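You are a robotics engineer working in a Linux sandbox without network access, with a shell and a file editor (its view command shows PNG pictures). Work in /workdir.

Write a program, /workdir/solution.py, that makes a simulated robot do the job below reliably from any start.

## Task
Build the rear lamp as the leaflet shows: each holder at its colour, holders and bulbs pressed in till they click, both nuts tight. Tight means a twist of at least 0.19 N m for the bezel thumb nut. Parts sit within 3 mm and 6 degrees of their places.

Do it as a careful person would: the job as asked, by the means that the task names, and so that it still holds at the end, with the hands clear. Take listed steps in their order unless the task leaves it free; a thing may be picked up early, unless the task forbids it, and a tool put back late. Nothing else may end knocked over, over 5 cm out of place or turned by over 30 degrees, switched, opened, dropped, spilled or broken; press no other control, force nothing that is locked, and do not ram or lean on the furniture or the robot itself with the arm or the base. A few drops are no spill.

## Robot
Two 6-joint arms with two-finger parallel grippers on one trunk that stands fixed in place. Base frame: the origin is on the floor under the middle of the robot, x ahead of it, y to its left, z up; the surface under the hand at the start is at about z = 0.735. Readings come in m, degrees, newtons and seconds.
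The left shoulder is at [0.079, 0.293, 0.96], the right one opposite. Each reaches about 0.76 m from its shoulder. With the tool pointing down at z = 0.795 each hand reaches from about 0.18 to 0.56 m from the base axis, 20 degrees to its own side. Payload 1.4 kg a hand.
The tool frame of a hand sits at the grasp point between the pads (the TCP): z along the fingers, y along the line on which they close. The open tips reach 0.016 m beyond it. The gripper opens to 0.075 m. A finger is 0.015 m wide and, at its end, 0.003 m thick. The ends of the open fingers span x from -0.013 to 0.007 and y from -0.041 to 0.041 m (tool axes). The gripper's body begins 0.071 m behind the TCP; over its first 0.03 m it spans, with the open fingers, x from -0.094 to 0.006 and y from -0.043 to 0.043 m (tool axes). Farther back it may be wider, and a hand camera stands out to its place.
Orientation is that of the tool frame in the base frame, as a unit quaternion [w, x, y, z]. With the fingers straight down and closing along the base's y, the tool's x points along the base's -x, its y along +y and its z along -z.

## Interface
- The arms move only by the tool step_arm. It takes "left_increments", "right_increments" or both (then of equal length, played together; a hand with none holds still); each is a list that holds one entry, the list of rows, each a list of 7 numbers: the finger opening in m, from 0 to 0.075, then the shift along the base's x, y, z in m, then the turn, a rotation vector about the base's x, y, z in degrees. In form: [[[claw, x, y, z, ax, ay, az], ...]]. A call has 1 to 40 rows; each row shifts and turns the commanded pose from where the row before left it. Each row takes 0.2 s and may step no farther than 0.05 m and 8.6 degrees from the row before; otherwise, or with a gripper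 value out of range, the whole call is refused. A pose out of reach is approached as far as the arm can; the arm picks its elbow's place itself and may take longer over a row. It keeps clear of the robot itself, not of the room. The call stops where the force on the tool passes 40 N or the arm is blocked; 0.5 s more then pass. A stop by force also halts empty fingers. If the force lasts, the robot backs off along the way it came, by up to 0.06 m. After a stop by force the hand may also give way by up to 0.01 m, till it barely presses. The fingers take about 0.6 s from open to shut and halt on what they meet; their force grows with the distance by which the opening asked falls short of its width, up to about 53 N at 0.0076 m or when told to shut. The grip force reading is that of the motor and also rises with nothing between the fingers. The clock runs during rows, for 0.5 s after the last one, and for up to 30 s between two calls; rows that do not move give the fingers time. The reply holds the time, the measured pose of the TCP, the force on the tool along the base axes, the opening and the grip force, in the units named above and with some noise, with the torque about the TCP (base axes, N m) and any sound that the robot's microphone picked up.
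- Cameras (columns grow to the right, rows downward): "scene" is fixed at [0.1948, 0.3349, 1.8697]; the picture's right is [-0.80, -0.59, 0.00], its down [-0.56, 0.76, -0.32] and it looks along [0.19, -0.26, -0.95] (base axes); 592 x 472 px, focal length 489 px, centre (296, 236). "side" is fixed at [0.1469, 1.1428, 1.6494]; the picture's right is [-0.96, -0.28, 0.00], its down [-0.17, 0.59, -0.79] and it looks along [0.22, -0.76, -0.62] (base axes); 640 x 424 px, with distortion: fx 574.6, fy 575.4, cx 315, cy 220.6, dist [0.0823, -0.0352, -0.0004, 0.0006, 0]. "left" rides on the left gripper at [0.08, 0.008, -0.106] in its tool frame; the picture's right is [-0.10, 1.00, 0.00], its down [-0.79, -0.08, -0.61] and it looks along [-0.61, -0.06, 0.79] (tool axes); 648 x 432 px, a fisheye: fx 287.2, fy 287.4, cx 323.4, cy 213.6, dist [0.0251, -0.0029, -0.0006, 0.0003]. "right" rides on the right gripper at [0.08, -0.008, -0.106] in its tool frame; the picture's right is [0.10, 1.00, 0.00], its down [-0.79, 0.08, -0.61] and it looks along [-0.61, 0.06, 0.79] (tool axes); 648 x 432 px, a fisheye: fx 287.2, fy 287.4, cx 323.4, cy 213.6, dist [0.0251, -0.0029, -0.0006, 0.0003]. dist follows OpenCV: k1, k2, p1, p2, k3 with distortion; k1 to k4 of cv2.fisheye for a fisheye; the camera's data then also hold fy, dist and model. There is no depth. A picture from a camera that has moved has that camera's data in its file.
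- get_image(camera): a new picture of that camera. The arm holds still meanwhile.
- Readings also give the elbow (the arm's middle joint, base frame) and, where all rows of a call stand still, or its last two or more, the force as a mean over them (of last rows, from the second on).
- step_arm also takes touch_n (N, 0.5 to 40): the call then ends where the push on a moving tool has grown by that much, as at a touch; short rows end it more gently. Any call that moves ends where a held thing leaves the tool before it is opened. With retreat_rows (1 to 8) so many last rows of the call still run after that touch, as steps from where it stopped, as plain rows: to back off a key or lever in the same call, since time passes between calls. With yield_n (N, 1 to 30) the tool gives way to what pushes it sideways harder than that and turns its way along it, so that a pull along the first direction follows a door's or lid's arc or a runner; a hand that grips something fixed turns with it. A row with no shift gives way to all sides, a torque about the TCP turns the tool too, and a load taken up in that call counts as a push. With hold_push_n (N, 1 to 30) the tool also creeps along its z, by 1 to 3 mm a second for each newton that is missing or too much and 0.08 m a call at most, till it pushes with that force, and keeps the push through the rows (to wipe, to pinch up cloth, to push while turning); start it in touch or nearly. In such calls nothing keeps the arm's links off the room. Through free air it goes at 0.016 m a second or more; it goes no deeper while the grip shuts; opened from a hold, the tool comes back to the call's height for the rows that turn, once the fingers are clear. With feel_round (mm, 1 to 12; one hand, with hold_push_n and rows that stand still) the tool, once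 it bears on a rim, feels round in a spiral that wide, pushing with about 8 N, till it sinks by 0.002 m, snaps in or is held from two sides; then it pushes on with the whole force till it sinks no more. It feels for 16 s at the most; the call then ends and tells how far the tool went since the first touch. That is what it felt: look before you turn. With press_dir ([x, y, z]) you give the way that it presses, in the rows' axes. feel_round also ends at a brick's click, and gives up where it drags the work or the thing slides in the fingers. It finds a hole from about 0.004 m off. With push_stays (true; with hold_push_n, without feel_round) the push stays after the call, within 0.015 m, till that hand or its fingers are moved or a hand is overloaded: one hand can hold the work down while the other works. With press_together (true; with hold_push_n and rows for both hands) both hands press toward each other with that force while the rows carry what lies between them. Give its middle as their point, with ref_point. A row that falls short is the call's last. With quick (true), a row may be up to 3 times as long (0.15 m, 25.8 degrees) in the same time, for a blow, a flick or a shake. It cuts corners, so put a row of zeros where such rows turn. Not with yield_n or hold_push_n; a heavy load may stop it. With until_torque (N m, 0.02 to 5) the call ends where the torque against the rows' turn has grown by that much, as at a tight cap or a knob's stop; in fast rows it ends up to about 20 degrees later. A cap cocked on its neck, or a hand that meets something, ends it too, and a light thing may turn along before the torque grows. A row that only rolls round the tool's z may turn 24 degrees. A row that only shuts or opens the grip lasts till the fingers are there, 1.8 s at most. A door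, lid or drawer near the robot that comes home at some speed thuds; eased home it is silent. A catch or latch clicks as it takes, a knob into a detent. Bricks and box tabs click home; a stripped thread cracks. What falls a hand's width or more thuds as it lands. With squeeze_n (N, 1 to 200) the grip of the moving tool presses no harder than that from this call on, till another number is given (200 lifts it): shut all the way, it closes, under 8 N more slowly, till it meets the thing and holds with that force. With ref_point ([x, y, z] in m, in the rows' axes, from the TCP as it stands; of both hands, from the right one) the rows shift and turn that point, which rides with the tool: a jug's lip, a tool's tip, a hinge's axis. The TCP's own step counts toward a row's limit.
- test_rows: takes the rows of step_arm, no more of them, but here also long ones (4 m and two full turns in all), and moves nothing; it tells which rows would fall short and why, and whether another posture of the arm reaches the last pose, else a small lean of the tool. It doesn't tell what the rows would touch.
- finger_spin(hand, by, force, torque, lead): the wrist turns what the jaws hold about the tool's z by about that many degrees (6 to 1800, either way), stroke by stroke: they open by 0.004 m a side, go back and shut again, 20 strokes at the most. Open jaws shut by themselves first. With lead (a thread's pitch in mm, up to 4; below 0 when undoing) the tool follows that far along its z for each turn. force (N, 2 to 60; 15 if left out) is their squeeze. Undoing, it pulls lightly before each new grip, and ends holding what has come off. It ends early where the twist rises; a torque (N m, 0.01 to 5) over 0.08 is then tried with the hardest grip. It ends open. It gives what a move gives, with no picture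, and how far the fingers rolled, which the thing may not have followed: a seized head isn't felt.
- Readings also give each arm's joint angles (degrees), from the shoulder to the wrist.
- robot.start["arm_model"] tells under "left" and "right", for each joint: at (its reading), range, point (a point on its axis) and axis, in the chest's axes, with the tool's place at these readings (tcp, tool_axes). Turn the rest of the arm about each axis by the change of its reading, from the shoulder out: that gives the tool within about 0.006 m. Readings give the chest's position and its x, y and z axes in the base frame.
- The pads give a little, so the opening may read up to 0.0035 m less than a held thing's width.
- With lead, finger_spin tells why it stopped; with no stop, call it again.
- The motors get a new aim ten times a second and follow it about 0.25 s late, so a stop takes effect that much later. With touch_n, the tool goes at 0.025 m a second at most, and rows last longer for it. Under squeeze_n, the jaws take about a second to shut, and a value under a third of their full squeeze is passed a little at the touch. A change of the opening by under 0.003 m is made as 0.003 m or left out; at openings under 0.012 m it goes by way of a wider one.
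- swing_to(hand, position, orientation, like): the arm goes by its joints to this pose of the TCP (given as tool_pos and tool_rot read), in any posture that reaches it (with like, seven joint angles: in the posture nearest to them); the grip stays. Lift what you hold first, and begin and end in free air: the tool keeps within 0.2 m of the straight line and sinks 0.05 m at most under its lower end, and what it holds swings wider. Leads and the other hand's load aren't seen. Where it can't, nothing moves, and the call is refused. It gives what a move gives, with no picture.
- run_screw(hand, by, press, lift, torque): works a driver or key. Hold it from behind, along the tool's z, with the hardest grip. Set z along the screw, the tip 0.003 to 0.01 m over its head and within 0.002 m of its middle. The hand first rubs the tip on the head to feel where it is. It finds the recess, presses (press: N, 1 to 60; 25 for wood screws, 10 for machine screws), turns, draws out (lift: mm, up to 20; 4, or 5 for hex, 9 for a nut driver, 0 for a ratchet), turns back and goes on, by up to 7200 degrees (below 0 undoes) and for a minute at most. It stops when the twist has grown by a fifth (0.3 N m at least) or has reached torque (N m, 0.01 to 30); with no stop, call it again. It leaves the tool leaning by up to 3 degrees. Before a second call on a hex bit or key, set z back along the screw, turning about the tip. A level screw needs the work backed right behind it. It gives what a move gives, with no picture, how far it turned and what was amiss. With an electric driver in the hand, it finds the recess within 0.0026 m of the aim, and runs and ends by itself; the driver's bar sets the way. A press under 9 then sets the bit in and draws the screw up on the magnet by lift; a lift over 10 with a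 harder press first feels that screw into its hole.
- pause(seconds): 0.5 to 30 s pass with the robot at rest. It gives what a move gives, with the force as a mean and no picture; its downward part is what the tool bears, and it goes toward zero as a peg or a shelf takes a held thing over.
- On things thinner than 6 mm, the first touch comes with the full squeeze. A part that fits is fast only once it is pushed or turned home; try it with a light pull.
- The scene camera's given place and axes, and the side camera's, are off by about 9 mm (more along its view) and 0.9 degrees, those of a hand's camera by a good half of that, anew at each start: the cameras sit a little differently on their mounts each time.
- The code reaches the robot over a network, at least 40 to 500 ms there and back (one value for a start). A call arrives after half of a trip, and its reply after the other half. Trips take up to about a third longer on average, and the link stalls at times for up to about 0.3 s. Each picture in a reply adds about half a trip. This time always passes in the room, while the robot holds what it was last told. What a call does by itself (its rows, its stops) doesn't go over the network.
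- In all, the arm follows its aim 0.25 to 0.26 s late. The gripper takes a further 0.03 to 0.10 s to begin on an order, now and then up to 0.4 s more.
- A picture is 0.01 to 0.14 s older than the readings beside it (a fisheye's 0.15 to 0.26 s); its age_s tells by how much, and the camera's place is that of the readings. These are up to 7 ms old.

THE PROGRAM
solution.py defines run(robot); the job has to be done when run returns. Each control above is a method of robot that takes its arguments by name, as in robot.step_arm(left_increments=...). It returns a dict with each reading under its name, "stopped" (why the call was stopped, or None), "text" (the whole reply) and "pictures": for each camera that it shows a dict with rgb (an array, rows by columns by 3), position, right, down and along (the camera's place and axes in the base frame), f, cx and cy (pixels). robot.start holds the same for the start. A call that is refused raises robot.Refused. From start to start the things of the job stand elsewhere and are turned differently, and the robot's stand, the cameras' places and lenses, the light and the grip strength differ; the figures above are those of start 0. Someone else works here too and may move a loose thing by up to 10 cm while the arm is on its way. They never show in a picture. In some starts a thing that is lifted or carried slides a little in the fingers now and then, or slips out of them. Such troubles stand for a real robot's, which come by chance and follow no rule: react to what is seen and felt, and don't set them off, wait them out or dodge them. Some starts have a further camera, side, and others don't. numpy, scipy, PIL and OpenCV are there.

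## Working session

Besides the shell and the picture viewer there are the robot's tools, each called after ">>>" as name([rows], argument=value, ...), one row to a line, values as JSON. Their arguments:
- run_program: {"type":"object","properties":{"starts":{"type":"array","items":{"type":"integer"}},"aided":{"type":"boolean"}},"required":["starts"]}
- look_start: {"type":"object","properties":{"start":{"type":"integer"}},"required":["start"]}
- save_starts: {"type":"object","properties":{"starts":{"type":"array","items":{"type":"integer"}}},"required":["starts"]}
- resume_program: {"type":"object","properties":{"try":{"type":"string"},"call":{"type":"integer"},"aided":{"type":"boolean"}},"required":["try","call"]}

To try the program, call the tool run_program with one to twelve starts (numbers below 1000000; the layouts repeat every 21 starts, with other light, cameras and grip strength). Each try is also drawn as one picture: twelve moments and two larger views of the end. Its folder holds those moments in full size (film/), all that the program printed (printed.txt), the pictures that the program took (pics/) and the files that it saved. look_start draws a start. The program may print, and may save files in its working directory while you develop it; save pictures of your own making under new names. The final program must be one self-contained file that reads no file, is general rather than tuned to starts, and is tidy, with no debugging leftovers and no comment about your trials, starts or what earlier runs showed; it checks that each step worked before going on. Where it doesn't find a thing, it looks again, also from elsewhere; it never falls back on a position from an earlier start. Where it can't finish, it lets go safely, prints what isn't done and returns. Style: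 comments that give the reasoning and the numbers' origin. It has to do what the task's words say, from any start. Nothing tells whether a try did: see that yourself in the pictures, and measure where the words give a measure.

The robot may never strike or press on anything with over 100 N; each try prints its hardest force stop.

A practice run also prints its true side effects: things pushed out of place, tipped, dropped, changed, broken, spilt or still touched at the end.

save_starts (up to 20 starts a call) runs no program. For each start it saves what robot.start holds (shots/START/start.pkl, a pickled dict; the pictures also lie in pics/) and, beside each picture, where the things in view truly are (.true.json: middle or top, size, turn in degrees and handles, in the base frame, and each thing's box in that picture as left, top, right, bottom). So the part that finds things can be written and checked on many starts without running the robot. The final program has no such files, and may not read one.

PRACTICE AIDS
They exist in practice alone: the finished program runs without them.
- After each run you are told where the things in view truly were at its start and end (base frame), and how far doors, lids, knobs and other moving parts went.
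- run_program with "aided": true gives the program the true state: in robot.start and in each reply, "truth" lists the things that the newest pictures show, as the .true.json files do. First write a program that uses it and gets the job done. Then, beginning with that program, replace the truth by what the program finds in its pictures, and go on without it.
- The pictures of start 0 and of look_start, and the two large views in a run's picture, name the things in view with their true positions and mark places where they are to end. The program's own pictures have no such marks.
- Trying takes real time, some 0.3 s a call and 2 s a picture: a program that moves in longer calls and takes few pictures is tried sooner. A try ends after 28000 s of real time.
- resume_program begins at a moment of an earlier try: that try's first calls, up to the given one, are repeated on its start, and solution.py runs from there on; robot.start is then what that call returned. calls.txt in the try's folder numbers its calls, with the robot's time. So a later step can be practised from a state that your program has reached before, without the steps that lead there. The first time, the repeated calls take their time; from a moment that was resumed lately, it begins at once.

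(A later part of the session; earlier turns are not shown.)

```bash
cd /workdir && cat src/p6_rig.py src/p7_plan.py
```

```text
# ----------------------------------------------------------------------------------------------
# Moving. Poses are true ones; the arm's model turns them into what the motors have to read.
# ----------------------------------------------------------------------------------------------

WIDE = 0.075
STIFFNESS = np.array([80, 80, 80, 10, 10, 10])      # of the joints, N m per rad: their lag under a known push


class Rig:
    def __init__(self, robot):
        self.robot, self.reply, self.clicks = robot, robot.start, 0
        self.arms = {hand: Arm(hand) for hand in HANDS}
        self.mount = dict(RECKONED_MOUNT)
        self.aim = {hand: self.reading(hand) for hand in HANDS}       # the commanded poses
        self.drift = {hand: np.zeros(6) for hand in HANDS}            # the model's error just here
        self.opening = {hand: WIDE for hand in HANDS}

    def reading(self, hand):
        turned = Rotation.from_quat(np.roll(self.reply[hand + "_tool_rot"], -1))
        return Pose(self.reply[hand + "_tool_pos"], turned.as_matrix())

    def joints(self, hand):
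        return self.arms[hand].inverse(self.reading(hand))

    def tool(self, hand):
        return self.arms[hand].true_pose(self.joints(hand)).nudged(self.drift[hand])

    def width(self, hand):
        return self.reply[hand + "_gripper_width"]

    def force(self, hand):
        return np.array(self.reply.get(hand + "_mean force") or self.reply[hand + "_force"])

    def look(self, hand):
        """A picture is older than its pose, so it only counts once the arm has come to rest."""
        for _ in range(3):
            before = self.reading(hand)
            picture = self.call("get_image", camera=hand)["pictures"][hand]
            if np.linalg.norm(self.reading(hand).p - before.p) < 0.4 * MM:
                break
            log("still moving", self.reading(hand).minus(before) / s6)   #D
        return View(picture, self.arms[hand], self.mount[hand], self.width(hand))

    def trust(self, view):
        """Moves from here on start at the place where this view was found to be."""
        self.drift[view.arm.hand] = view.tool.minus(view.reckoned())

    def call(self, control, **arguments):
        try:
            reply = getattr(self.robot, control)(**arguments)
        except self.robot.Refused as refusal:
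            raise Trouble(f"{control} was refused: {refusal}")
        dbg.heard(reply, control)   #D
        self.reply = {**{key: value for key, value in self.reply.items() if "mean" not in key}, **reply}
        self.clicks += sum(line.startswith("heard") and ("snap" in line or "click" in line) for line in reply["text"].split("\n"))
        return reply

    def play(self, paths, **options):
        """Sends the hands through lists of commanded poses. Returns why they stopped, or None."""
        longest = max(map(len, paths.values()))
        for first in range(0, longest, 40):
            rows, passed = {}, {hand: [self.aim[hand]] for hand in paths}
            for hand, path in paths.items():
                passed[hand] += [path[min(i, len(path) - 1)] for i in range(first, min(first + 40, longest))]
                steps = [b.minus(a) for a, b in zip(passed[hand], passed[hand][1:])]
                rows[hand + "_increments"] = [[[self.opening[hand], *map(float, s[:3]), *map(float, s[3:] / DEG)] for s in steps]]
            stopped = self.call("step_arm", **rows, **options)["stopped"]
            for hand in paths:          # a stop sets the command back to where the tool is
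                self.aim[hand] = self.reading(hand) if stopped else passed[hand][-1]
            if stopped:
                return stopped
        return None

    def joint_path(self, hand, goals, pace=0.035):
        """Commanded poses along straight lines in joint space, within a row's limits."""
        arm, path = self.arms[hand], []
        q = arm.inverse(self.aim[hand])
        for goal in goals:
            fine = arm.forward(np.linspace(q, goal, 21))
            fastest = max(np.linalg.norm(np.diff(fine.p, axis=0), axis=1).max() / pace,
                          np.linalg.norm(logm(fine.R[1:] @ np.swapaxes(fine.R[:-1], 1, 2)), axis=1).max() / (230 * DEG * pace))
            path += [arm.forward(x) for x in np.linspace(q, goal, int(20 * fastest) + 2)[1:]]
            path, q = path + path[-1:], goal           # a row of rest keeps the lagging arm from cutting the corner
        return path

    def go(self, hand, *poses, pace=0.035):
        """A move through free air."""
        arm = self.arms[hand]
        self.drift[hand] = np.zeros(6)
        if np.linalg.norm(self.aim[hand].p - self.reading(hand).p) > 12 * MM and np.linalg.norm(self.force(hand)) < 4:
            log("aim lost", hand, self.aim[hand].minus(self.reading(hand)) / s6)   #D
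            self.aim[hand] = self.reading(hand)        # nothing pushes on the tool, so the command is where it is
        path = self.joint_path(hand, [arm.joints_for(pose) for pose in poses], pace)
        stopped = self.play({hand: path + path[-1:]})
        if stopped:
            raise Trouble(f"a move was stopped ({stopped})")

    def line_path(self, hand, goal, pace):
        """Commanded poses that take the tool straight from where it is to the goal."""
        arm, here = self.arms[hand], self.tool(hand)
        step, lag = goal.minus(here), arm.inverse(self.aim[hand]) - self.joints(hand)
        n = int(max(np.linalg.norm(step[:3]), np.linalg.norm(step[3:]) * 0.27) / pace) + 1
        return [arm.forward(arm.joints_for(here.nudged(step * (i + 1) / n).nudged(-self.drift[hand])) + lag) for i in range(n)]

    def line(self, hand, goal, pace=0.01, **options):
        path = self.line_path(hand, goal, pace)
        return self.play({hand: path + path[-1:]}, **options)

    def shift(self, hand, shift, pace=0.01, **options):
        """Moves the command itself, whatever the tool does: the arm is a spring."""
        n = int(np.linalg.norm(shift) / pace) + 1
        path = [self.aim[hand].shifted(np.multiply(shift, (i + 1) / n)) for i in range(n)]
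        return self.play({hand: path + path[-1:] * 2}, **options)

    def pushing(self, hand, pose, force, point):
        """The command at which the tool, held at this pose, pushes with this force at this point."""
        arm = self.arms[hand]
        q = arm.joints_for(pose.nudged(-self.drift[hand]))
        _, pivots, axes = arm.chain(q)
        return arm.forward(q + np.sum(axes * np.cross(point - pivots, force), -1) / STIFFNESS)

    def set_fingers(self, hand, opening, **options):
        self.opening[hand] = float(np.clip(opening, 0, WIDE))
        self.play({hand: [self.aim[hand]] * 3}, **options)


# ----------------------------------------------------------------------------------------------
# Planning: what the hand would touch, ways through the room, places to look from, and grips
# ----------------------------------------------------------------------------------------------

TIP = FINGER[1, 2]


def hand_balls(opening):
    """Centres (tool frame) and radii of balls that cover the hand. The margin that they
    include grows from nothing at the fingertips to 5 mm at the body."""
    balls = []
    for z in (15.5, 13, 9, 4, -1, -6, -12, -19, -27, -36, -46, -58):
        back = np.interp(-z, [-15.5, -13.7, 41.2, 66], [-5.5, -6.7, -54.6, -77])
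        thick = np.interp(-z, [-15.5, 11.8, 53.2, 66], [2.7, 7.5, 24.8, 30])
        radius, step = np.interp(-z, [-6, 6, 50], [0, 1, 4]), np.interp(-z, [-6, 50], [4.5, 12])
        balls += [(x, side * (opening / 2 / MM + y), z, radius) for side in (-1, 1)
                  for x in np.linspace(back, 6.7, int((6.7 - back) / step) + 2) for y in np.linspace(0, thick, int(thick / 12) + 2)]
    balls += [(x, y, -78, 17) for x, y in grid(np.linspace(-82, -6, 5), np.linspace(-38, 38, 5))]
    balls += [(x, y, -108, 32) for x, y in grid([-68, -20], [-26, 26])]
    balls += [(80, 0, -106, 29), (50, 0, -125, 20), (22, 0, -125, 20), (-44, 0, -160, 55)]      # camera, its stalk, wrist
    balls = np.array(balls) * MM
    return balls[:, :3], balls[:, 3]


class Room:
    """Everything that the arms have to keep clear of."""
    DECK_EDGE, DECK_TOP = 0.17, 0.87          # the robot's own deck juts over the table's front edge

    def __init__(self):
        self.bodies, self.ends = [], np.array([-0.55, 0.55])

    def others(self, *without):
        return [body for body in self.bodies if body not in without]

    def distance(self, points, without=(), reach=15 * MM):
        x, y, z = np.moveaxis(points, -1, 0)
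        walls = np.minimum(np.minimum(y - self.ends[0], self.ends[1] + 0.03 - y), np.maximum(x - self.DECK_EDGE, z - self.DECK_TOP))
        return np.minimum(walls, room_distance(points, self.others(*without), reach))

    def clearance(self, arm, poses, opening, load=(), without=()):
        """How near hand, forearm and load (points in the tool frame) come to anything at each pose."""
        centres, radii = hand_balls(opening)
        joints = arm.chain(arm.joints_for(poses))[1]
        points = np.concatenate([poses.out(np.r_[centres, np.reshape(load, (-1, 3))]), joints[:, 2:4], joints[:, 2:4].mean(1, keepdims=True)], 1)
        radii = np.r_[radii, np.zeros(len(load)), [0.055] * 3]
        return np.minimum((self.distance(points, without, radii + 20 * MM) - radii).min(-1), 20 * MM)

    def strain(self, arm, poses, opening, without=()):
        """What speaks against each pose (about 1 for a small flaw): little clearance, a joint
        near its limit, a leaning tool. Infinite where it is out of reach or something is in the way."""
        slack, tilt, side = arm.slack(poses) / DEG, np.arccos(np.clip(-poses.axis[:, 2], -1, 1)) / DEG, np.abs(poses.R[:, 2, 1])
        cost = np.where((slack > 0) & (tilt < 66) & (side < 0.67), np.maximum(2 - slack / 7, 0) ** 2 + (tilt / 45) ** 2 + 3 * side, np.inf)
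        some = np.isfinite(cost)
        if some.any():
            cost[some] += tightness(self.clearance(arm, poses[some], opening, without=without))
        return cost


def tightness(gap):
    return np.where(gap > -1.5 * MM, np.maximum(2 - gap / (2 * MM), 0) ** 2, np.inf)


def lowest(poses, opening, load=()):
    """Height over the table of the lowest point of hand and load."""
    centres, radii = hand_balls(opening)
    return (poses.out(np.r_[centres, np.reshape(load, (-1, 3))])[..., 2] - np.r_[radii, np.zeros(len(load))]).min(-1) - TABLE


def stack(poses):
    return Pose([pose.p for pose in poses], [pose.R for pose in poses])


OVER_PARTS = 65 * MM            # clears every loose part, also one that has been moved unseen


def route(room, arm, start, goal, opening, load=()):
    """Poses that lead clear from start to goal: up, across, and down, as low as will do."""
    ends = stack([start, goal])
    low, need = lowest(ends, opening, load), min(15 * MM, room.clearance(arm, ends, opening, load).min() - 2 * MM)
    for height, pull in sorted(grid(OVER_PARTS + np.array([0, 0.03, 0.06, 0.1, 0.15]), [0, 0.015, 0.05, 0.12]).tolist(), key=sum):
        inward = unit((arm.base - ends.p) * [1, 1, 0]) * np.clip(arm.distance(ends.p) - 0.27, 0, pull)[:, None]
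        raised = ends.shifted(EZ * np.maximum(height - low, 0)[:, None] + inward)
        stops = stack([start, raised[0], raised[1], goal])
        if arm.slack(raised).min() < min(0, arm.slack(ends).min() - 1e-3):
            continue
        q = arm.joints_for(stops)
        legs = [arm.true_pose(np.linspace(a, b, int(np.abs(b - a).max() / (2.5 * DEG)) + 4)) for a, b in zip(q, q[1:])]
        if lowest(legs[1], opening, load).min() > OVER_PARTS - 10 * MM and all(room.clearance(arm, leg, opening, load).min() > need for leg in legs):
            return [stops[i] for i in (1, 2, 3) if i == 3 or np.abs(q[i] - q[i - 1]).max() > 0.2 * DEG and (i == 1 or np.abs(q[3] - q[2]).max() > 0.2 * DEG)]
    raise Trouble("there is no clear way for the arm")


def viewpoints(room, arm, point, count):
    """Tool poses from which the camera sees the point from near by and from different sides."""
    heading, tilt, sight, distance = grid(arm.bearing(point) + span(100 * DEG, 25 * DEG), np.arange(-20, 56, 15) * DEG,
                                          np.array([10, 24, 42]) * DEG, [0.18, 0.21, 0.26]).T
    R = lean(heading, tilt)
    toward = -(R @ turn(1, -sight))[..., 2]                # sight: angle from the fingers' direction, away from the camera
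    poses = Pose(point + toward * distance[:, None] - R @ RECKONED_MOUNT[arm.hand].p, R)
    cost = distance / 0.05 + (sight > 0.6) + np.abs(heading - arm.bearing(point)) * 0.4 + np.maximum(0.75 - toward[:, 2], 0) * 10
    usable = (arm.slack(poses) > 12 * DEG) & (lowest(poses, WIDE) > OVER_PARTS + 5 * MM)
    if usable.any():
        usable[usable] = room.clearance(arm, poses[usable], WIDE) > 18 * MM
    cost, chosen = np.where(usable, cost, np.inf), []
    while len(chosen) < count and np.isfinite(cost.min()):
        chosen.append(cost.argmin())
        cost += 5 * np.exp(-(angle_between(toward, toward[chosen[-1]]) / (30 * DEG)) ** 2)
        cost[chosen[-1]] = np.inf
    return [poses[k] for k in sorted(chosen, key=lambda k: heading[k])]


def way_out(pose):
    """The direction, as near upward as can be, in which open fingers slide off what is between them."""
    return unit(EZ - pose.R[..., 1] * pose.R[..., 2, 1, None])


def grips(point, bite, headings, leans):
    """Tool poses (body frame) that close on a point, with the fingertips `bite` beyond it."""
    R = lean(*grid(headings, leans).T)
    return Pose(point - R[..., 2] * (TIP - bite), R)


def taking(room, arm, body, holds, width):
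    """The cost of taking the body with each of the holds, and the opening to come with."""
    poses, options = body.pose @ holds, []
    for play in (11 * MM, 7 * MM, 4 * MM):
        options.append(room.strain(arm, poses, min(width + play, WIDE)))
    cost, some = np.min(options, 0), np.isfinite(np.min(options, 0))
    if some.any():
        cost[some] += tightness(room.clearance(arm, poses[some], width, without=[body]) + 2 * MM)
    return cost, np.minimum(width + np.array([11, 7, 4])[np.argmin(options, 0)] * MM, WIDE)


def way_is_clear(room, arm, pose, opening, without=()):
    """Whether the hand can come down to this pose, no nearer to anything than it is at the end."""
    poses = stack([pose.shifted(way_out(pose) * rise * MM) for rise in (0, 4, 8, 13, 19, 26, 34, 43, 55)])
    gap = room.clearance(arm, poses, opening, without=without)
    return gap.min() > min(gap[0], 3 * MM) - 1 * MM and arm.slack(poses).min() > -1e-9


def placing(room, arm, places, hold, width, without=(), extra=0):
    """The best of the places (poses of the body) for a hand with this hold, and its cost."""
    poses = places @ hold
    cost = room.strain(arm, poses, min(width + LET_GO, WIDE), without) + extra
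    for k in np.argsort(cost)[:6]:
        if np.isfinite(cost[k]) and way_is_clear(room, arm, poses[k], min(width + LET_GO, WIDE), without):
            return cost[k], places[k]
    return np.inf, None


LET_GO = 8 * MM                 # by this much the fingers open to leave a part
SPINS = np.arange(-180, 180, 15) * DEG


def spun(pose):
    """A round part's pose, turned every way about its axis."""
    return pose @ Pose(np.zeros((len(SPINS), 3)), turn(2, SPINS))


def free_spot(room, arms, without=()):
    """A bare place on the table that these arms reach easily."""
    spots = grid(np.arange(0.25, 0.5, 0.015), span(0.48, 0.015), [TABLE + 0.005])
    free = np.min([body.distance(spots) for body in room.others(*without)] + [spots[:, 1] - room.ends[0] - 0.08], 0)
    far = np.max([np.abs(arm.distance(spots) - 0.31) for arm in arms], 0)
    return spots[np.argmin(np.maximum(0.09 - free, 0) ** 2 * 4 + far ** 2 + (free < 0.04))] - EZ * 0.005


class Move:
    """One pick and place of a part: the hand, its hold and opening, and where the part goes."""

    def __init__(self, cost, hand, hold, width, opening, places, purpose):
        self.cost, self.hand, self.hold, self.width, self.opening = cost, hand, hold, width, opening
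        self.places, self.purpose = places, purpose


# The most that the tool may lean while a part goes home: presses need the force in line with the
# wrist, and a nut is turned about the tool's z. A bulb can also be stood loosely in its holder.
MOST_LEAN = {"holder": 11 * DEG, "bulb": 11 * DEG, "cup": 46 * DEG, "lens": 46 * DEG, "nut": 0.1 * DEG}


def plan_move(room, arms, part, seat):
    """The best next move for a part: to its seat if one hold serves at both ends, else to a bare
    place on the table, standing if it can, where it can be taken anew."""
    kind, best = part.kind, Move(np.inf, *[None] * 6)
    part.pose = Pose(part.pose.p, turn(2, np.arctan2(*part.pose.axis[1::-1])) @ turn(1, np.arccos(np.clip(part.pose.axis[2], -1, 1))))
    leans, headings = np.arange(-180, 180, 5) * DEG, np.arange(0, 360, 10) * DEG
    finishers = [arm for arm in arms if arm.slack(spun(seat) @ grips(EZ * kind.grips[0], kind.bite, [0], [0])[0]).max() > 5 * DEG]
    if not finishers:
        raise Trouble("the lamp is out of reach")
    styles = [(0, kind.grips[0], kind.bite), (1, kind.grips[0], 3 * MM)] + [(1.5, height, 4.5 * MM) for height in kind.grips[1:]]
    for arm in sorted(arms, key=lambda arm: arm.distance(part.pose.p)):
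        spot = free_spot(room, [arm, arm if arm in finishers else finishers[0]], [part])
        for odd, height, bite in styles:
            if odd >= best.cost:
                continue
            holds, width = grips(EZ * height, bite, headings, leans), kind.width_at(height)
            cost, opening = taking(room, arm, part, holds, width)
            cost, tried = (cost + odd).reshape(len(headings), len(leans)), 0
            for j in np.argsort(cost.min(0)):
                usable = [i * len(leans) + j for i in np.argsort(cost[:, j])[:4] if cost[i, j] < best.cost]
                k = next((k for k in usable if way_is_clear(room, arm, part.pose @ holds[k], opening[k])), None)
                if k is None:
                    continue
                hold = grips(EZ * height, bite, [0], [leans[j]])[0]
                for purpose, price, places, extra in destinations(arm, kind, seat, spot, leans[j], height):
                    if cost.flat[k] + price < best.cost:
                        total = cost.flat[k] + price + placing(room, arm, places, hold, width, [part], extra)[0]
                        if total < best.cost:
                            best = Move(total, arm.hand, holds[k], width, opening[k], places, purpose)
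    if best.hand is None:
        raise Trouble(f"the fingers cannot get at the {part}")
    return best


def destinations(arm, kind, seat, spot, leaning, height):
    """Where a hold with this lean can bring a part: purpose, its price, the poses, their own prices."""
    if height == kind.grips[0] and abs(leaning) < MOST_LEAN[kind.name]:
        yield "home", abs(leaning), spun(seat), 0
    elif height == kind.grips[0] and kind.name == "bulb" and abs(leaning) < 66 * DEG:
        yield "loose", 1.5 + (leaning < 0), spun(seat), 0       # leaning backward, the globe hides the holder
    if kind.name != "bulb" and abs(leaning) < 66 * DEG:
        yield "stand", 2.5, spun(Pose(spot)), 0
    if abs(leaning) > 25 * DEG:
        R = turn(2, SPINS) @ turn(1, np.sign(leaning) * kind.lies)
        middles = spot + EZ * -((kind.skin - kind.middle) @ R[0, 2]).min()
        places = Pose(middles - R @ kind.middle, R)
        after = Pose(places.p, lean(np.arctan2(R[:, 1, 2], R[:, 0, 2]), -35 * DEG))       # the hold that will stand it up
        yield "lay", 5.5, places, np.where(arm.slack(after) > 8 * DEG, 0, 4)
```

```bash
cd /workdir && cat dev/lab.py dev/dbg.py dev/build.py dev/w1.py dev/u6.py dev/prep.py; ls runs
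```

```text
"""dev helpers for trials"""
import sys,pickle,time,os
from S import *
np.set_printoptions(precision=2,suppress=True,linewidth=200)
s6=np.r_[[MM]*3,[DEG]*3];sc=np.r_[[DEG]*6,[MM]*3,[DEG]*6]
OUT=None
def say(*a):
    global OUT
    if OUT is None: OUT=open('out.txt','w')
    print(*a,file=OUT,flush=True)
def aimed(arm,target,heading,tilt,dist):
    """tool pose whose camera sees target in the middle of its free field"""
    R=lean(heading,tilt);m=RECKONED_MOUNT[arm.hand];d=R@unit([-0.36,0,0.93])
    return Pose(target-d*dist-R@m.p,R)
def park(g,h):
    p=np.array([0.27,SIDE[h]*0.45,0.95]);g.go(h,Pose(p,lean(g.arms[h].bearing(p),0)))
def survey(g):
    V=[]
    for h in HANDS: park(g,h)
    for h in HANDS:
        a=g.arms[h];s=SIDE[h];p=np.array([0.27,s*0.1,0.86]);g.go(h,Pose(p,lean(a.bearing(p),-25*DEG)),rest=2)
        F=[g.look(h)]
        for w in (0.03,0.055): g.set_fingers(h,w);F.append(g.look(h))
        g.set_fingers(h,WIDE)
        a.table_tint=np.median(tint(F[0].smooth())[60:200,200:450].reshape(-1,2),0)
        g.mount[h],f=calibrate_mount(F);say(h,'mount',f,g.mount[h].minus(RECKONED_MOUNT[h])/s6)
        for b,r,z,hd,t in SURVEY:
            p=a.base+r*turn(2,s*b*DEG)[:,0];p[2]=z
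            g.go(h,Pose(p,lean(s*(b+hd)*DEG,t*DEG)),rest=2);V.append(g.look(h))
        park(g,h)
    return V
SURVEY=[(-30, 0.42, 0.87, 90, -30), (-45, 0.4, 0.87, 75, 30), (-40, 0.42, 0.87, 45, 30), (-50, 0.52, 0.9, 45, 20), (-35, 0.38, 0.87, 30, 30), (-30, 0.54, 0.87, 30, 20), (-25, 0.5, 0.87, 0, 10), (-5, 0.38, 0.87, 30, -10), (20, 0.34, 0.87, -15, 10), (0, 0.46, 0.87, -30, 10), (5, 0.48, 0.87, -90, 0), (30, 0.48, 0.87, -90, -10), (25, 0.52, 0.87, 45, 20), (25, 0.48, 0.87, 90, -10)]
def more(V,B):
    bz=B[3].pose;L=search_flat(V,LEAFLET,TABLE,bz.p[0]+np.array([0.03,0.15]),bz.p[1]+np.array([-.2,.2]),-np.pi/2+span(20*DEG,0.5*DEG))
    fit(V[::2],[L],B)
    return [L,Body(REST,flat(*bz.p[:2],TABLE,bz.yaw))]
def furnish(g,V):
    H=calibrate_on_housing(V);arms=list(g.arms.values())
    for v in V: v.put(v.reckoned())
    ac=-np.pi/2+span(20*DEG,0.7*DEG)
    B=[H,search_flat(V,BOARD,TABLE,(0.4,0.62),(0.2,0.55),ac),search_flat(V,RACK,TABLE,(0.4,0.62),(-0.55,-0.2),np.r_[ac,ac+np.pi]),search_flat(V,BEZEL,0.759,(0.5,0.72),(-0.2,0.2),ac)]
    fit(V,B,arms=arms,reaches=(3,3,2))
    B+=more(V,B)
    say('res',(np.array([v.tool.minus(v.reckoned()) for v in V])/s6).std(0),[np.round(agreement(V,b,B),2) for b in B])
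    for a in arms: say(a.hand,a.error/sc)
    for b in B: say(b.pose.p*1000,b.pose.yaw/DEG)
    return B
def dump(name,g,**k):
    for v in k.get('V',[]): v.cache={}
    r=g.robot;g.robot=None;rep=g.reply;g.reply={a:b for a,b in rep.items() if a!='pictures'}
    pickle.dump(dict(g=g,**k),open(name,'wb'));g.robot=r;g.reply=rep
def restore(path,robot):
    d=pickle.load(open(path,'rb'));g=d['g'];g.robot=robot;g.reply=robot.start;return d
def st(g,h,tag=''):
    r=g.reply;t=g.tool(h)
    say(tag,'t',r['t'],'p',t.p*1000,'aim-read',(g.aim[h].p-g.reading(h).p)*1000,'F',r[h+'_force'],'w',r[h+'_gripper_width'],r[h+'_grasp_force'],'|',r['stopped'],'|',[l for l in r['text'].split('\n') if not l.startswith(('left_','right_','t:','chest'))])
def locate(views,body,others=(),r=0.006,step=0.0015,zs=(0,)):
    sh=grid(span(r,step),span(r,step),zs);s=support(views,body,sh,others);body.pose=body.pose.shifted(sh[s.argmax()]);return s.max()
def near(V,p,n=6):
    return sorted([v for v in V if v.sees(p[None]).all()],key=lambda v:np.linalg.norm(v.camera.p-p))[:n]
def shot(name,views,bodies,others=(),crop=None,scale=2):
    import vw
    ims=[]
    for v in views:
        im=(255*(v.rgb/255)**0.7).astype(np.uint8);o=np.zeros(2)
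        if crop is not None:
            o=np.round(v.project(crop[0])-crop[1]).astype(int);im=cv2.warpAffine(im,np.float32([[1,0,-o[0]],[0,1,-o[1]]]),(2*crop[1],2*crop[1]))
        im=cv2.resize(im,None,fx=scale,fy=scale,interpolation=cv2.INTER_CUBIC)
        for b in bodies:
            l,t,n=b.visible_edges(v,[*bodies,*others])
            for u in (v.project(b.pose.out(l))-o+0.5)*scale-0.5: cv2.circle(im,(int(u[0]*8),int(u[1]*8)),7,(255,0,255),-1,cv2.LINE_AA,3)
        ims.append(im)
    if name: vw.grid(ims,min(len(ims),4),name)
    return ims
def find_housing(g,H,h='right',guess=None):
    a=g.arms[h];U=[]
    for y,hd in ((-0.1,20),(0.02,50)):
        g.go(h,Pose([0.36,y*-SIDE[h],0.88],lean(-SIDE[h]*hd*DEG,5*DEG)));U.append(g.look(h))
    c=H.pose.p if guess is None else guess
    b=search_flat(U,HOUSING,TABLE,c[0]+np.array([-.02,.02]),c[1]+np.array([-.02,.02]),H.pose.yaw+span(4*DEG,0.5*DEG));fit(U,[b]);H.pose=b.pose;H.expect_level(1*MM,0.3*DEG)
    say('housing',H.pose.p*1000,H.pose.yaw/DEG,agreement(U,H))
def pick(g,h,b,height,heading,tilt,opening,others,squeeze=None,tag=''):
    R=lean(heading,tilt);G=lambda:Pose(b.pose.out([0,0,height]),R)
    g.opening[h]=opening;up=g.tool(h);up.p[2]=max(up.p[2],0.88);g.go(h,up,G().shifted(EZ*0.1));g.go(h,G().shifted(-R[:,2]*0.045))
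    v=g.look(h);locate([v],b,others,0.004,0.001);b.expect([3*MM,3*MM,0.7*MM],[1*DEG]*3);fit([v],[b],others,view_sd=VIEW_SD/30);say(tag,'pre',b.pose.p*1000,agreement([v],b,others))
    g.line(h,G().shifted(-R[:,2]*0.015));g.line(h,G(),pace=0.005);g.settle(h,G());st(g,h,'at')
    g.set_fingers(h,0,**({'squeeze_n':squeeze} if squeeze else {'squeeze_n':200}));g.play({h:[g.aim[h]]*3});st(g,h,'shut')
    held=g.tool(h).inv()@b.pose;held.p[1]=0
    g.shift(h,[0,0,0.06]);st(g,h,'lifted')
    return inhand(g,h,b,held,tag)
def inhand(g,h,b,held,tag='',v=None):
    v=v or g.look(h);b.pose=v.tool@held;b.expect([2*MM,0.5*MM,1.5*MM],[1*DEG,4*DEG,1*DEG],v.tool.R);fit([v],[b],view_sd=VIEW_SD/100);new=v.tool.inv()@b.pose
    say(tag,'inhand',new.minus(held)/s6,agreement([v],b));shot(f'in_{tag}.png',[v],[b],crop=(b.middle,90),scale=3);return new
def hover(g,h,b,held,H,target,heading,tag='',gap=0.02,others=()):
    R=lean(heading,0);a=held.axis;tilt=np.arctan2(-a[0],-a[2]);R=lean(heading,tilt);R=swing(R@a,EZ)@R
    T=lambda:Pose(target()-R@held.p,R)
    up=g.tool(h);up.p[2]=max(up.p[2],0.88);g.go(h,up,T().shifted(EZ*(gap+0.06)));g.go(h,T().shifted(EZ*gap))
    v=g.look(h);held=inhand(g,h,b,held,tag+'h',v);H.expect([0.01*MM]*3,[0.01*DEG]*3);fit([v],[H],[b,*others]);g.trust(v);say('drift',g.drift[h]/s6,agreement([v],H,[b,*others]))
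    R=swing(R@held.axis,EZ)@R;T=Pose(target()-R@held.p,R);g.settle(h,T.shifted(EZ*gap));return held,T
def pst(g,h,held,target,tag):
    r=g.reply;P=g.tool(h)@held
    say(tag,'off',(P.p-target)*1000,'axis',P.axis[:2]/DEG,'lag',(g.aim[h].p-g.reading(h).p)*1000,'F',g.force(h),'w',r[h+'_gripper_width'],'|',(r['stopped'] or '')[:60],'|',[l for l in r['text'].split('\n') if not l.startswith(('left','right','t:','chest','stopped'))])
def probe(g,h,held,T,target,offs,depth,push=0.008,d=EY):
    for o in offs:
        U=T.shifted(d*o*MM);g.line(h,U.shifted(EZ*0.004));g.settle(h,U.shifted(EZ*0.004),0.5*MM,6);pst(g,h,held,target,f'above {o}')
        g.line(h,U.shifted(EZ*-depth),pace=0.003,touch_n=3);pst(g,h,held,target,'   touch')
        g.shift(h,[0,0,-push]);pst(g,h,held,target,'   push')
        g.shift(h,[0,0,push+0.004]);g.line(h,U.shifted(EZ*0.008))
import numpy as np,cv2,pickle,time,os
np.set_printoptions(precision=2,suppress=True,linewidth=220)
OUT=None;CLOCK=[None];N=[0]
s6=np.r_[[1e-3]*3,[np.pi/180]*3]
def log(*a):
    global OUT
    if OUT is None: OUT=open('out.txt' if '/runs/' in os.getcwd() else '/dev/null','w')
    print(f'[{N[0]}]',*[f'{x:.2f}' if isinstance(x,(float,np.floating)) else x for x in a],file=OUT,flush=True)
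def heard(r,control):
    N[0]+=1
    L=[l for l in r.get('text','').split('\n') if l and not l.startswith(('left_','right_','t:','chest','left joints','right joints','stops so'))]
    if L and control!='get_image': log('   >>',control,' / '.join(L)[:600])
def snap(name,view,bodies,others=(),at=None,half=90):
    if '/runs/' not in os.getcwd(): return
    im=(255*(view.rgb/255)**0.7).astype(np.uint8);o=np.zeros(2);k=1.5
    if at is not None:
        k=2.5;o=np.round(view.project(at)-half).astype(int);im=cv2.warpAffine(im,np.float32([[1,0,-o[0]],[0,1,-o[1]]]),(2*half,2*half))
    im=cv2.resize(im,None,fx=k,fy=k,interpolation=cv2.INTER_CUBIC)
    for b in bodies:
        l,t,n=b.visible_edges(view,[*bodies,*others])
        for u in (view.project(b.pose.out(l))-o+0.5)*k-0.5: cv2.circle(im,(int(u[0]*8),int(u[1]*8)),7,(255,0,255),-1,cv2.LINE_AA,3)
    os.makedirs('dbg',exist_ok=True);cv2.imwrite(f'dbg/{N[0]:04d}_{name}.jpg',im[...,::-1])
def keep(job,tag):
    """checkpoint for resume_program"""
    if '/runs/' not in os.getcwd(): return
    g=job.rig;r,rep=g.robot,g.reply;g.robot=None;g.reply=None
    import sys;mod=type(job).__module__
    os.makedirs('ck',exist_ok=True)
    def plain(x,seen={}):
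        return x
    try: open(f'ck/{N[0]}.pkl','wb').write(dumps(job))
    finally: g.robot,g.reply=r,rep
    log('checkpoint',tag)
import io
def dumps(job):
    G=type(job).__init__.__globals__;names={id(v):k for k,v in G.items() if type(v).__name__=='Shape' or isinstance(v,type)}
    names.update({id(v):'KINDS:'+k for k,v in G['KINDS'].items()})
    class P(pickle.Pickler):
        def persistent_id(self,o):
            if id(o) in names and (not isinstance(o,type) or o.__module__==type(job).__module__): return names[id(o)]
    f=io.BytesIO();P(f,2).dump(job);return f.getvalue()
def loads(path,G):
    class U(pickle.Unpickler):
        def persistent_load(self,n): return G['KINDS'][n[6:]] if n.startswith('KINDS:') else G[n]
    return U(open(path,'rb')).load()
def resume(job,robot):
    """if /workdir/tmp/resume names a checkpoint, and this is a resumed try, go on from it"""
    if robot.start['t']>1 and os.path.exists('/workdir/tmp/resume'):
        p=open('/workdir/tmp/resume').read().strip();job=loads(p,type(job).__init__.__globals__);job.rig.robot=robot;job.rig.reply=robot.start;N[0]=int(os.path.basename(p)[:-4])
    return job
"""build.py -> dev/S.py (with #D lines);  build.py dev -> also solution.py with the #D lines;  build.py final -> solution.py without"""
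import glob,sys,re
def source(): return ''.join(open(f).read() for f in sorted(glob.glob('/workdir/src/p*.py')))
if __name__=='__main__':
    s=source();open('/workdir/dev/S.py','w').write(s)
    if sys.argv[1:]==['dev']: open('/workdir/solution.py','w').write(s.rstrip()+'\n')
    if sys.argv[1:]==['final']: open('/workdir/solution.py','w').write(re.sub(r'\n{4,}','\n\n\n',''.join(l for l in s.splitlines(True) if not l.rstrip().endswith('#D'))).rstrip()+'\n')
from prep import *
for s in [int(a) for a in sys.argv[1:]]:
    d=load(s);F,_=pickle.load(open(f'../tmp/data/F{s}.pkl','rb'));F=[Part(p.sort,p.pose) for p in F];V=d['V'];B=d['B'];arms=list(d['g'].arms.values())
    room=Room();room.ends=find_table_ends(V[:8]+V[9:11]+V[14:22]+V[23:25]);room.bodies=B+F;H=B[0];H.pose=flat(0.30,0,TABLE,np.sign(H.pose.yaw)*np.pi/2)
    out=[f'{s} {(room.ends-[B[2].pose.p[1],B[1].pose.p[1]])*1000}'];t=time.time()
    for name in KINDS:
        if name=='nut': room.bodies.remove(B[3])
        for x,p in zip(STUDS if name=='nut' else SOCKETS.values(),[p for p in F if p.sort[0]==name]):
            seat=H.pose@flat(x*MM,0,p.kind.seat)
            try:
                m=plan_move(room,arms,p,seat);T=p.pose@m.hold;al=np.arctan2(m.hold.axis[0]*m.hold.R[1,1]-m.hold.axis[1]*m.hold.R[0,1],-m.hold.axis[2])/DEG
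                gap=room.clearance(d['g'].arms[m.hand],stack([T]),m.opening)[0]*1000
                if m.cost>1.2: out.append(f'{name[0]} {m.purpose[:2]} c{m.cost:.1f} a{al:.0f} t{np.arccos(-T.axis[2])/DEG:.0f} g{gap:.1f}')
            except Trouble as e: out.append(f'{name.upper()} FAIL {p.sort[1]}')
            p.pose=seat
    print(' | '.join(out),round(time.time()-t),flush=True)
from prep import *
import vw
def crops(V,p,B,n=2):
    half=int(p.shape.radius*287/0.2*1.25);U=views_of(V,p.middle,0.012,n)
    return [cv2.resize(i,(130,130),interpolation=cv2.INTER_AREA) for i in shot(None,U,[p],[b for b in B if b is not p],(p.middle,half),3)]
if __name__=='__main__':
  for s in [int(a) for a in sys.argv[1:]]:
    d=load(s);V=d['V'];B=d['B'];off=np.r_[(B[0].pose.p-d['T'][0]['centre'])[:2],0];find_parts.log=[]
    V=[v for v in V if v.q[2]>35*DEG and not (v.arm.hand=='right' and V.index(v)>41 and agreement([v],B[2])[0]<0.4)];d['V']=V;ends=find_table_ends(V);e0=find_table_ends(V[:8]+V[9:11]+V[14:22]+V[23:25])-ends;t=time.time();F=find_parts(V,STOCK,B,(0.26,0.8),ends+[0.02,-0.02]);print('==',s,len(F),round(time.time()-t),(ends-[B[2].pose.p[1],B[1].pose.p[1]])*1000,e0*1000)
    out=[]
    for p in F:
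        T=[t for t in d['T'] if (p.sort[0] in t['name'].split()[-1])]
        e=[(np.linalg.norm(p.middle-off-t['centre'])*1000,t) for t in T];e=min(e,key=lambda x:x[0]) if e else (99,None)
        tilt=np.degrees(np.arccos(p.pose.axis[2]));rest=[q.merit for q in find_parts.log if q.sort==p.sort and q not in F and all(np.linalg.norm(q.middle-f.middle)>0.012 for f in F)]
        (p.merit<0.65 or tilt>25 and e[0]>30 or e[0]<30 and abs(tilt-e[1]['tilt'])>6) and out.append(f"{p.sort[1][:2]}{p.sort[0][0]} {p.merit:.2f}/{max(rest+[0]):.2f} "+(f"e{e[0]:.0f},{tilt-e[1]['tilt']:.0f}" if e[0]<30 else f't{tilt:.0f}'))
    print(' | '.join(out),flush=True)
    pickle.dump((F,find_parts.log),open(f'../tmp/data/F{s}.pkl','wb'))
  vw.grid([i for p in F for i in crops(V,p,B+F)],12)
from lab import *
import lab,glob,json
def load(s):
    d=pickle.load(open(f'/workdir/tmp/data/{s}.pkl','rb'))
    for v in d['V']: v.rgb=cv2.imdecode(v.rgb,1);v.cache={}
    T=json.load(open(f'/workdir/shots/{s%21}/pics/000_scene.true.json'))['things'];d['T']=T
    d['B']=[Body(sh,b.pose) for sh,b in zip((HOUSING,BOARD,RACK,BEZEL,LEAFLET,REST),d['B'])]
    return d
if __name__=='__main__':
  lab.OUT=open('/dev/null','w')
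  for f in sorted(glob.glob(f'/workdir/runs/{sys.argv[1]}_start*/state.pkl')):
    s=int(f.split('start')[1].split('/')[0]);d=pickle.load(open(f,'rb'));V=d['V'];g=d['g'];png=[v.rgb for v in V]
    for v in V: v.rgb=cv2.imdecode(v.rgb,1)
    t=time.time()
    try: B=furnish(g,V)
    except Trouble as e: print(s,e);continue
    T={t['name']:t for t in json.load(open(f'/workdir/shots/{s%21}/pics/000_scene.true.json'))['things']}
    print(s,round(time.time()-t),'res',(np.array([v.tool.minus(v.reckoned()) for v in V])/s6).std(0),[float(round(agreement(V[::3],b,B)[0],2)) for b in B],'dH',(B[0].pose.p-T['rear lamp housing']['centre'])[:2]*1000,'dZ',(B[3].pose.p-T['lamp bezel']['centre'])[:2]*1000,flush=True)
    for v,p in zip(V,png): v.rgb=p;v.cache={}
    pickle.dump(dict(g=g,V=V,B=B),open(f'/workdir/tmp/data/{s}.pkl','wb'))
002_start20
004_start0
005_start0
005_start13
006_start13
007_start0
008_start0
009_start0
010_start106
010_start107
010_start108
010_start109
010_start110
010_start111
010_start112
010_start113
010_start114
010_start115
010_start116
011_start117
011_start118
011_start119
011_start120
011_start121
011_start122
011_start123
011_start124
011_start125
011_start126
012_start111
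013_start0
```

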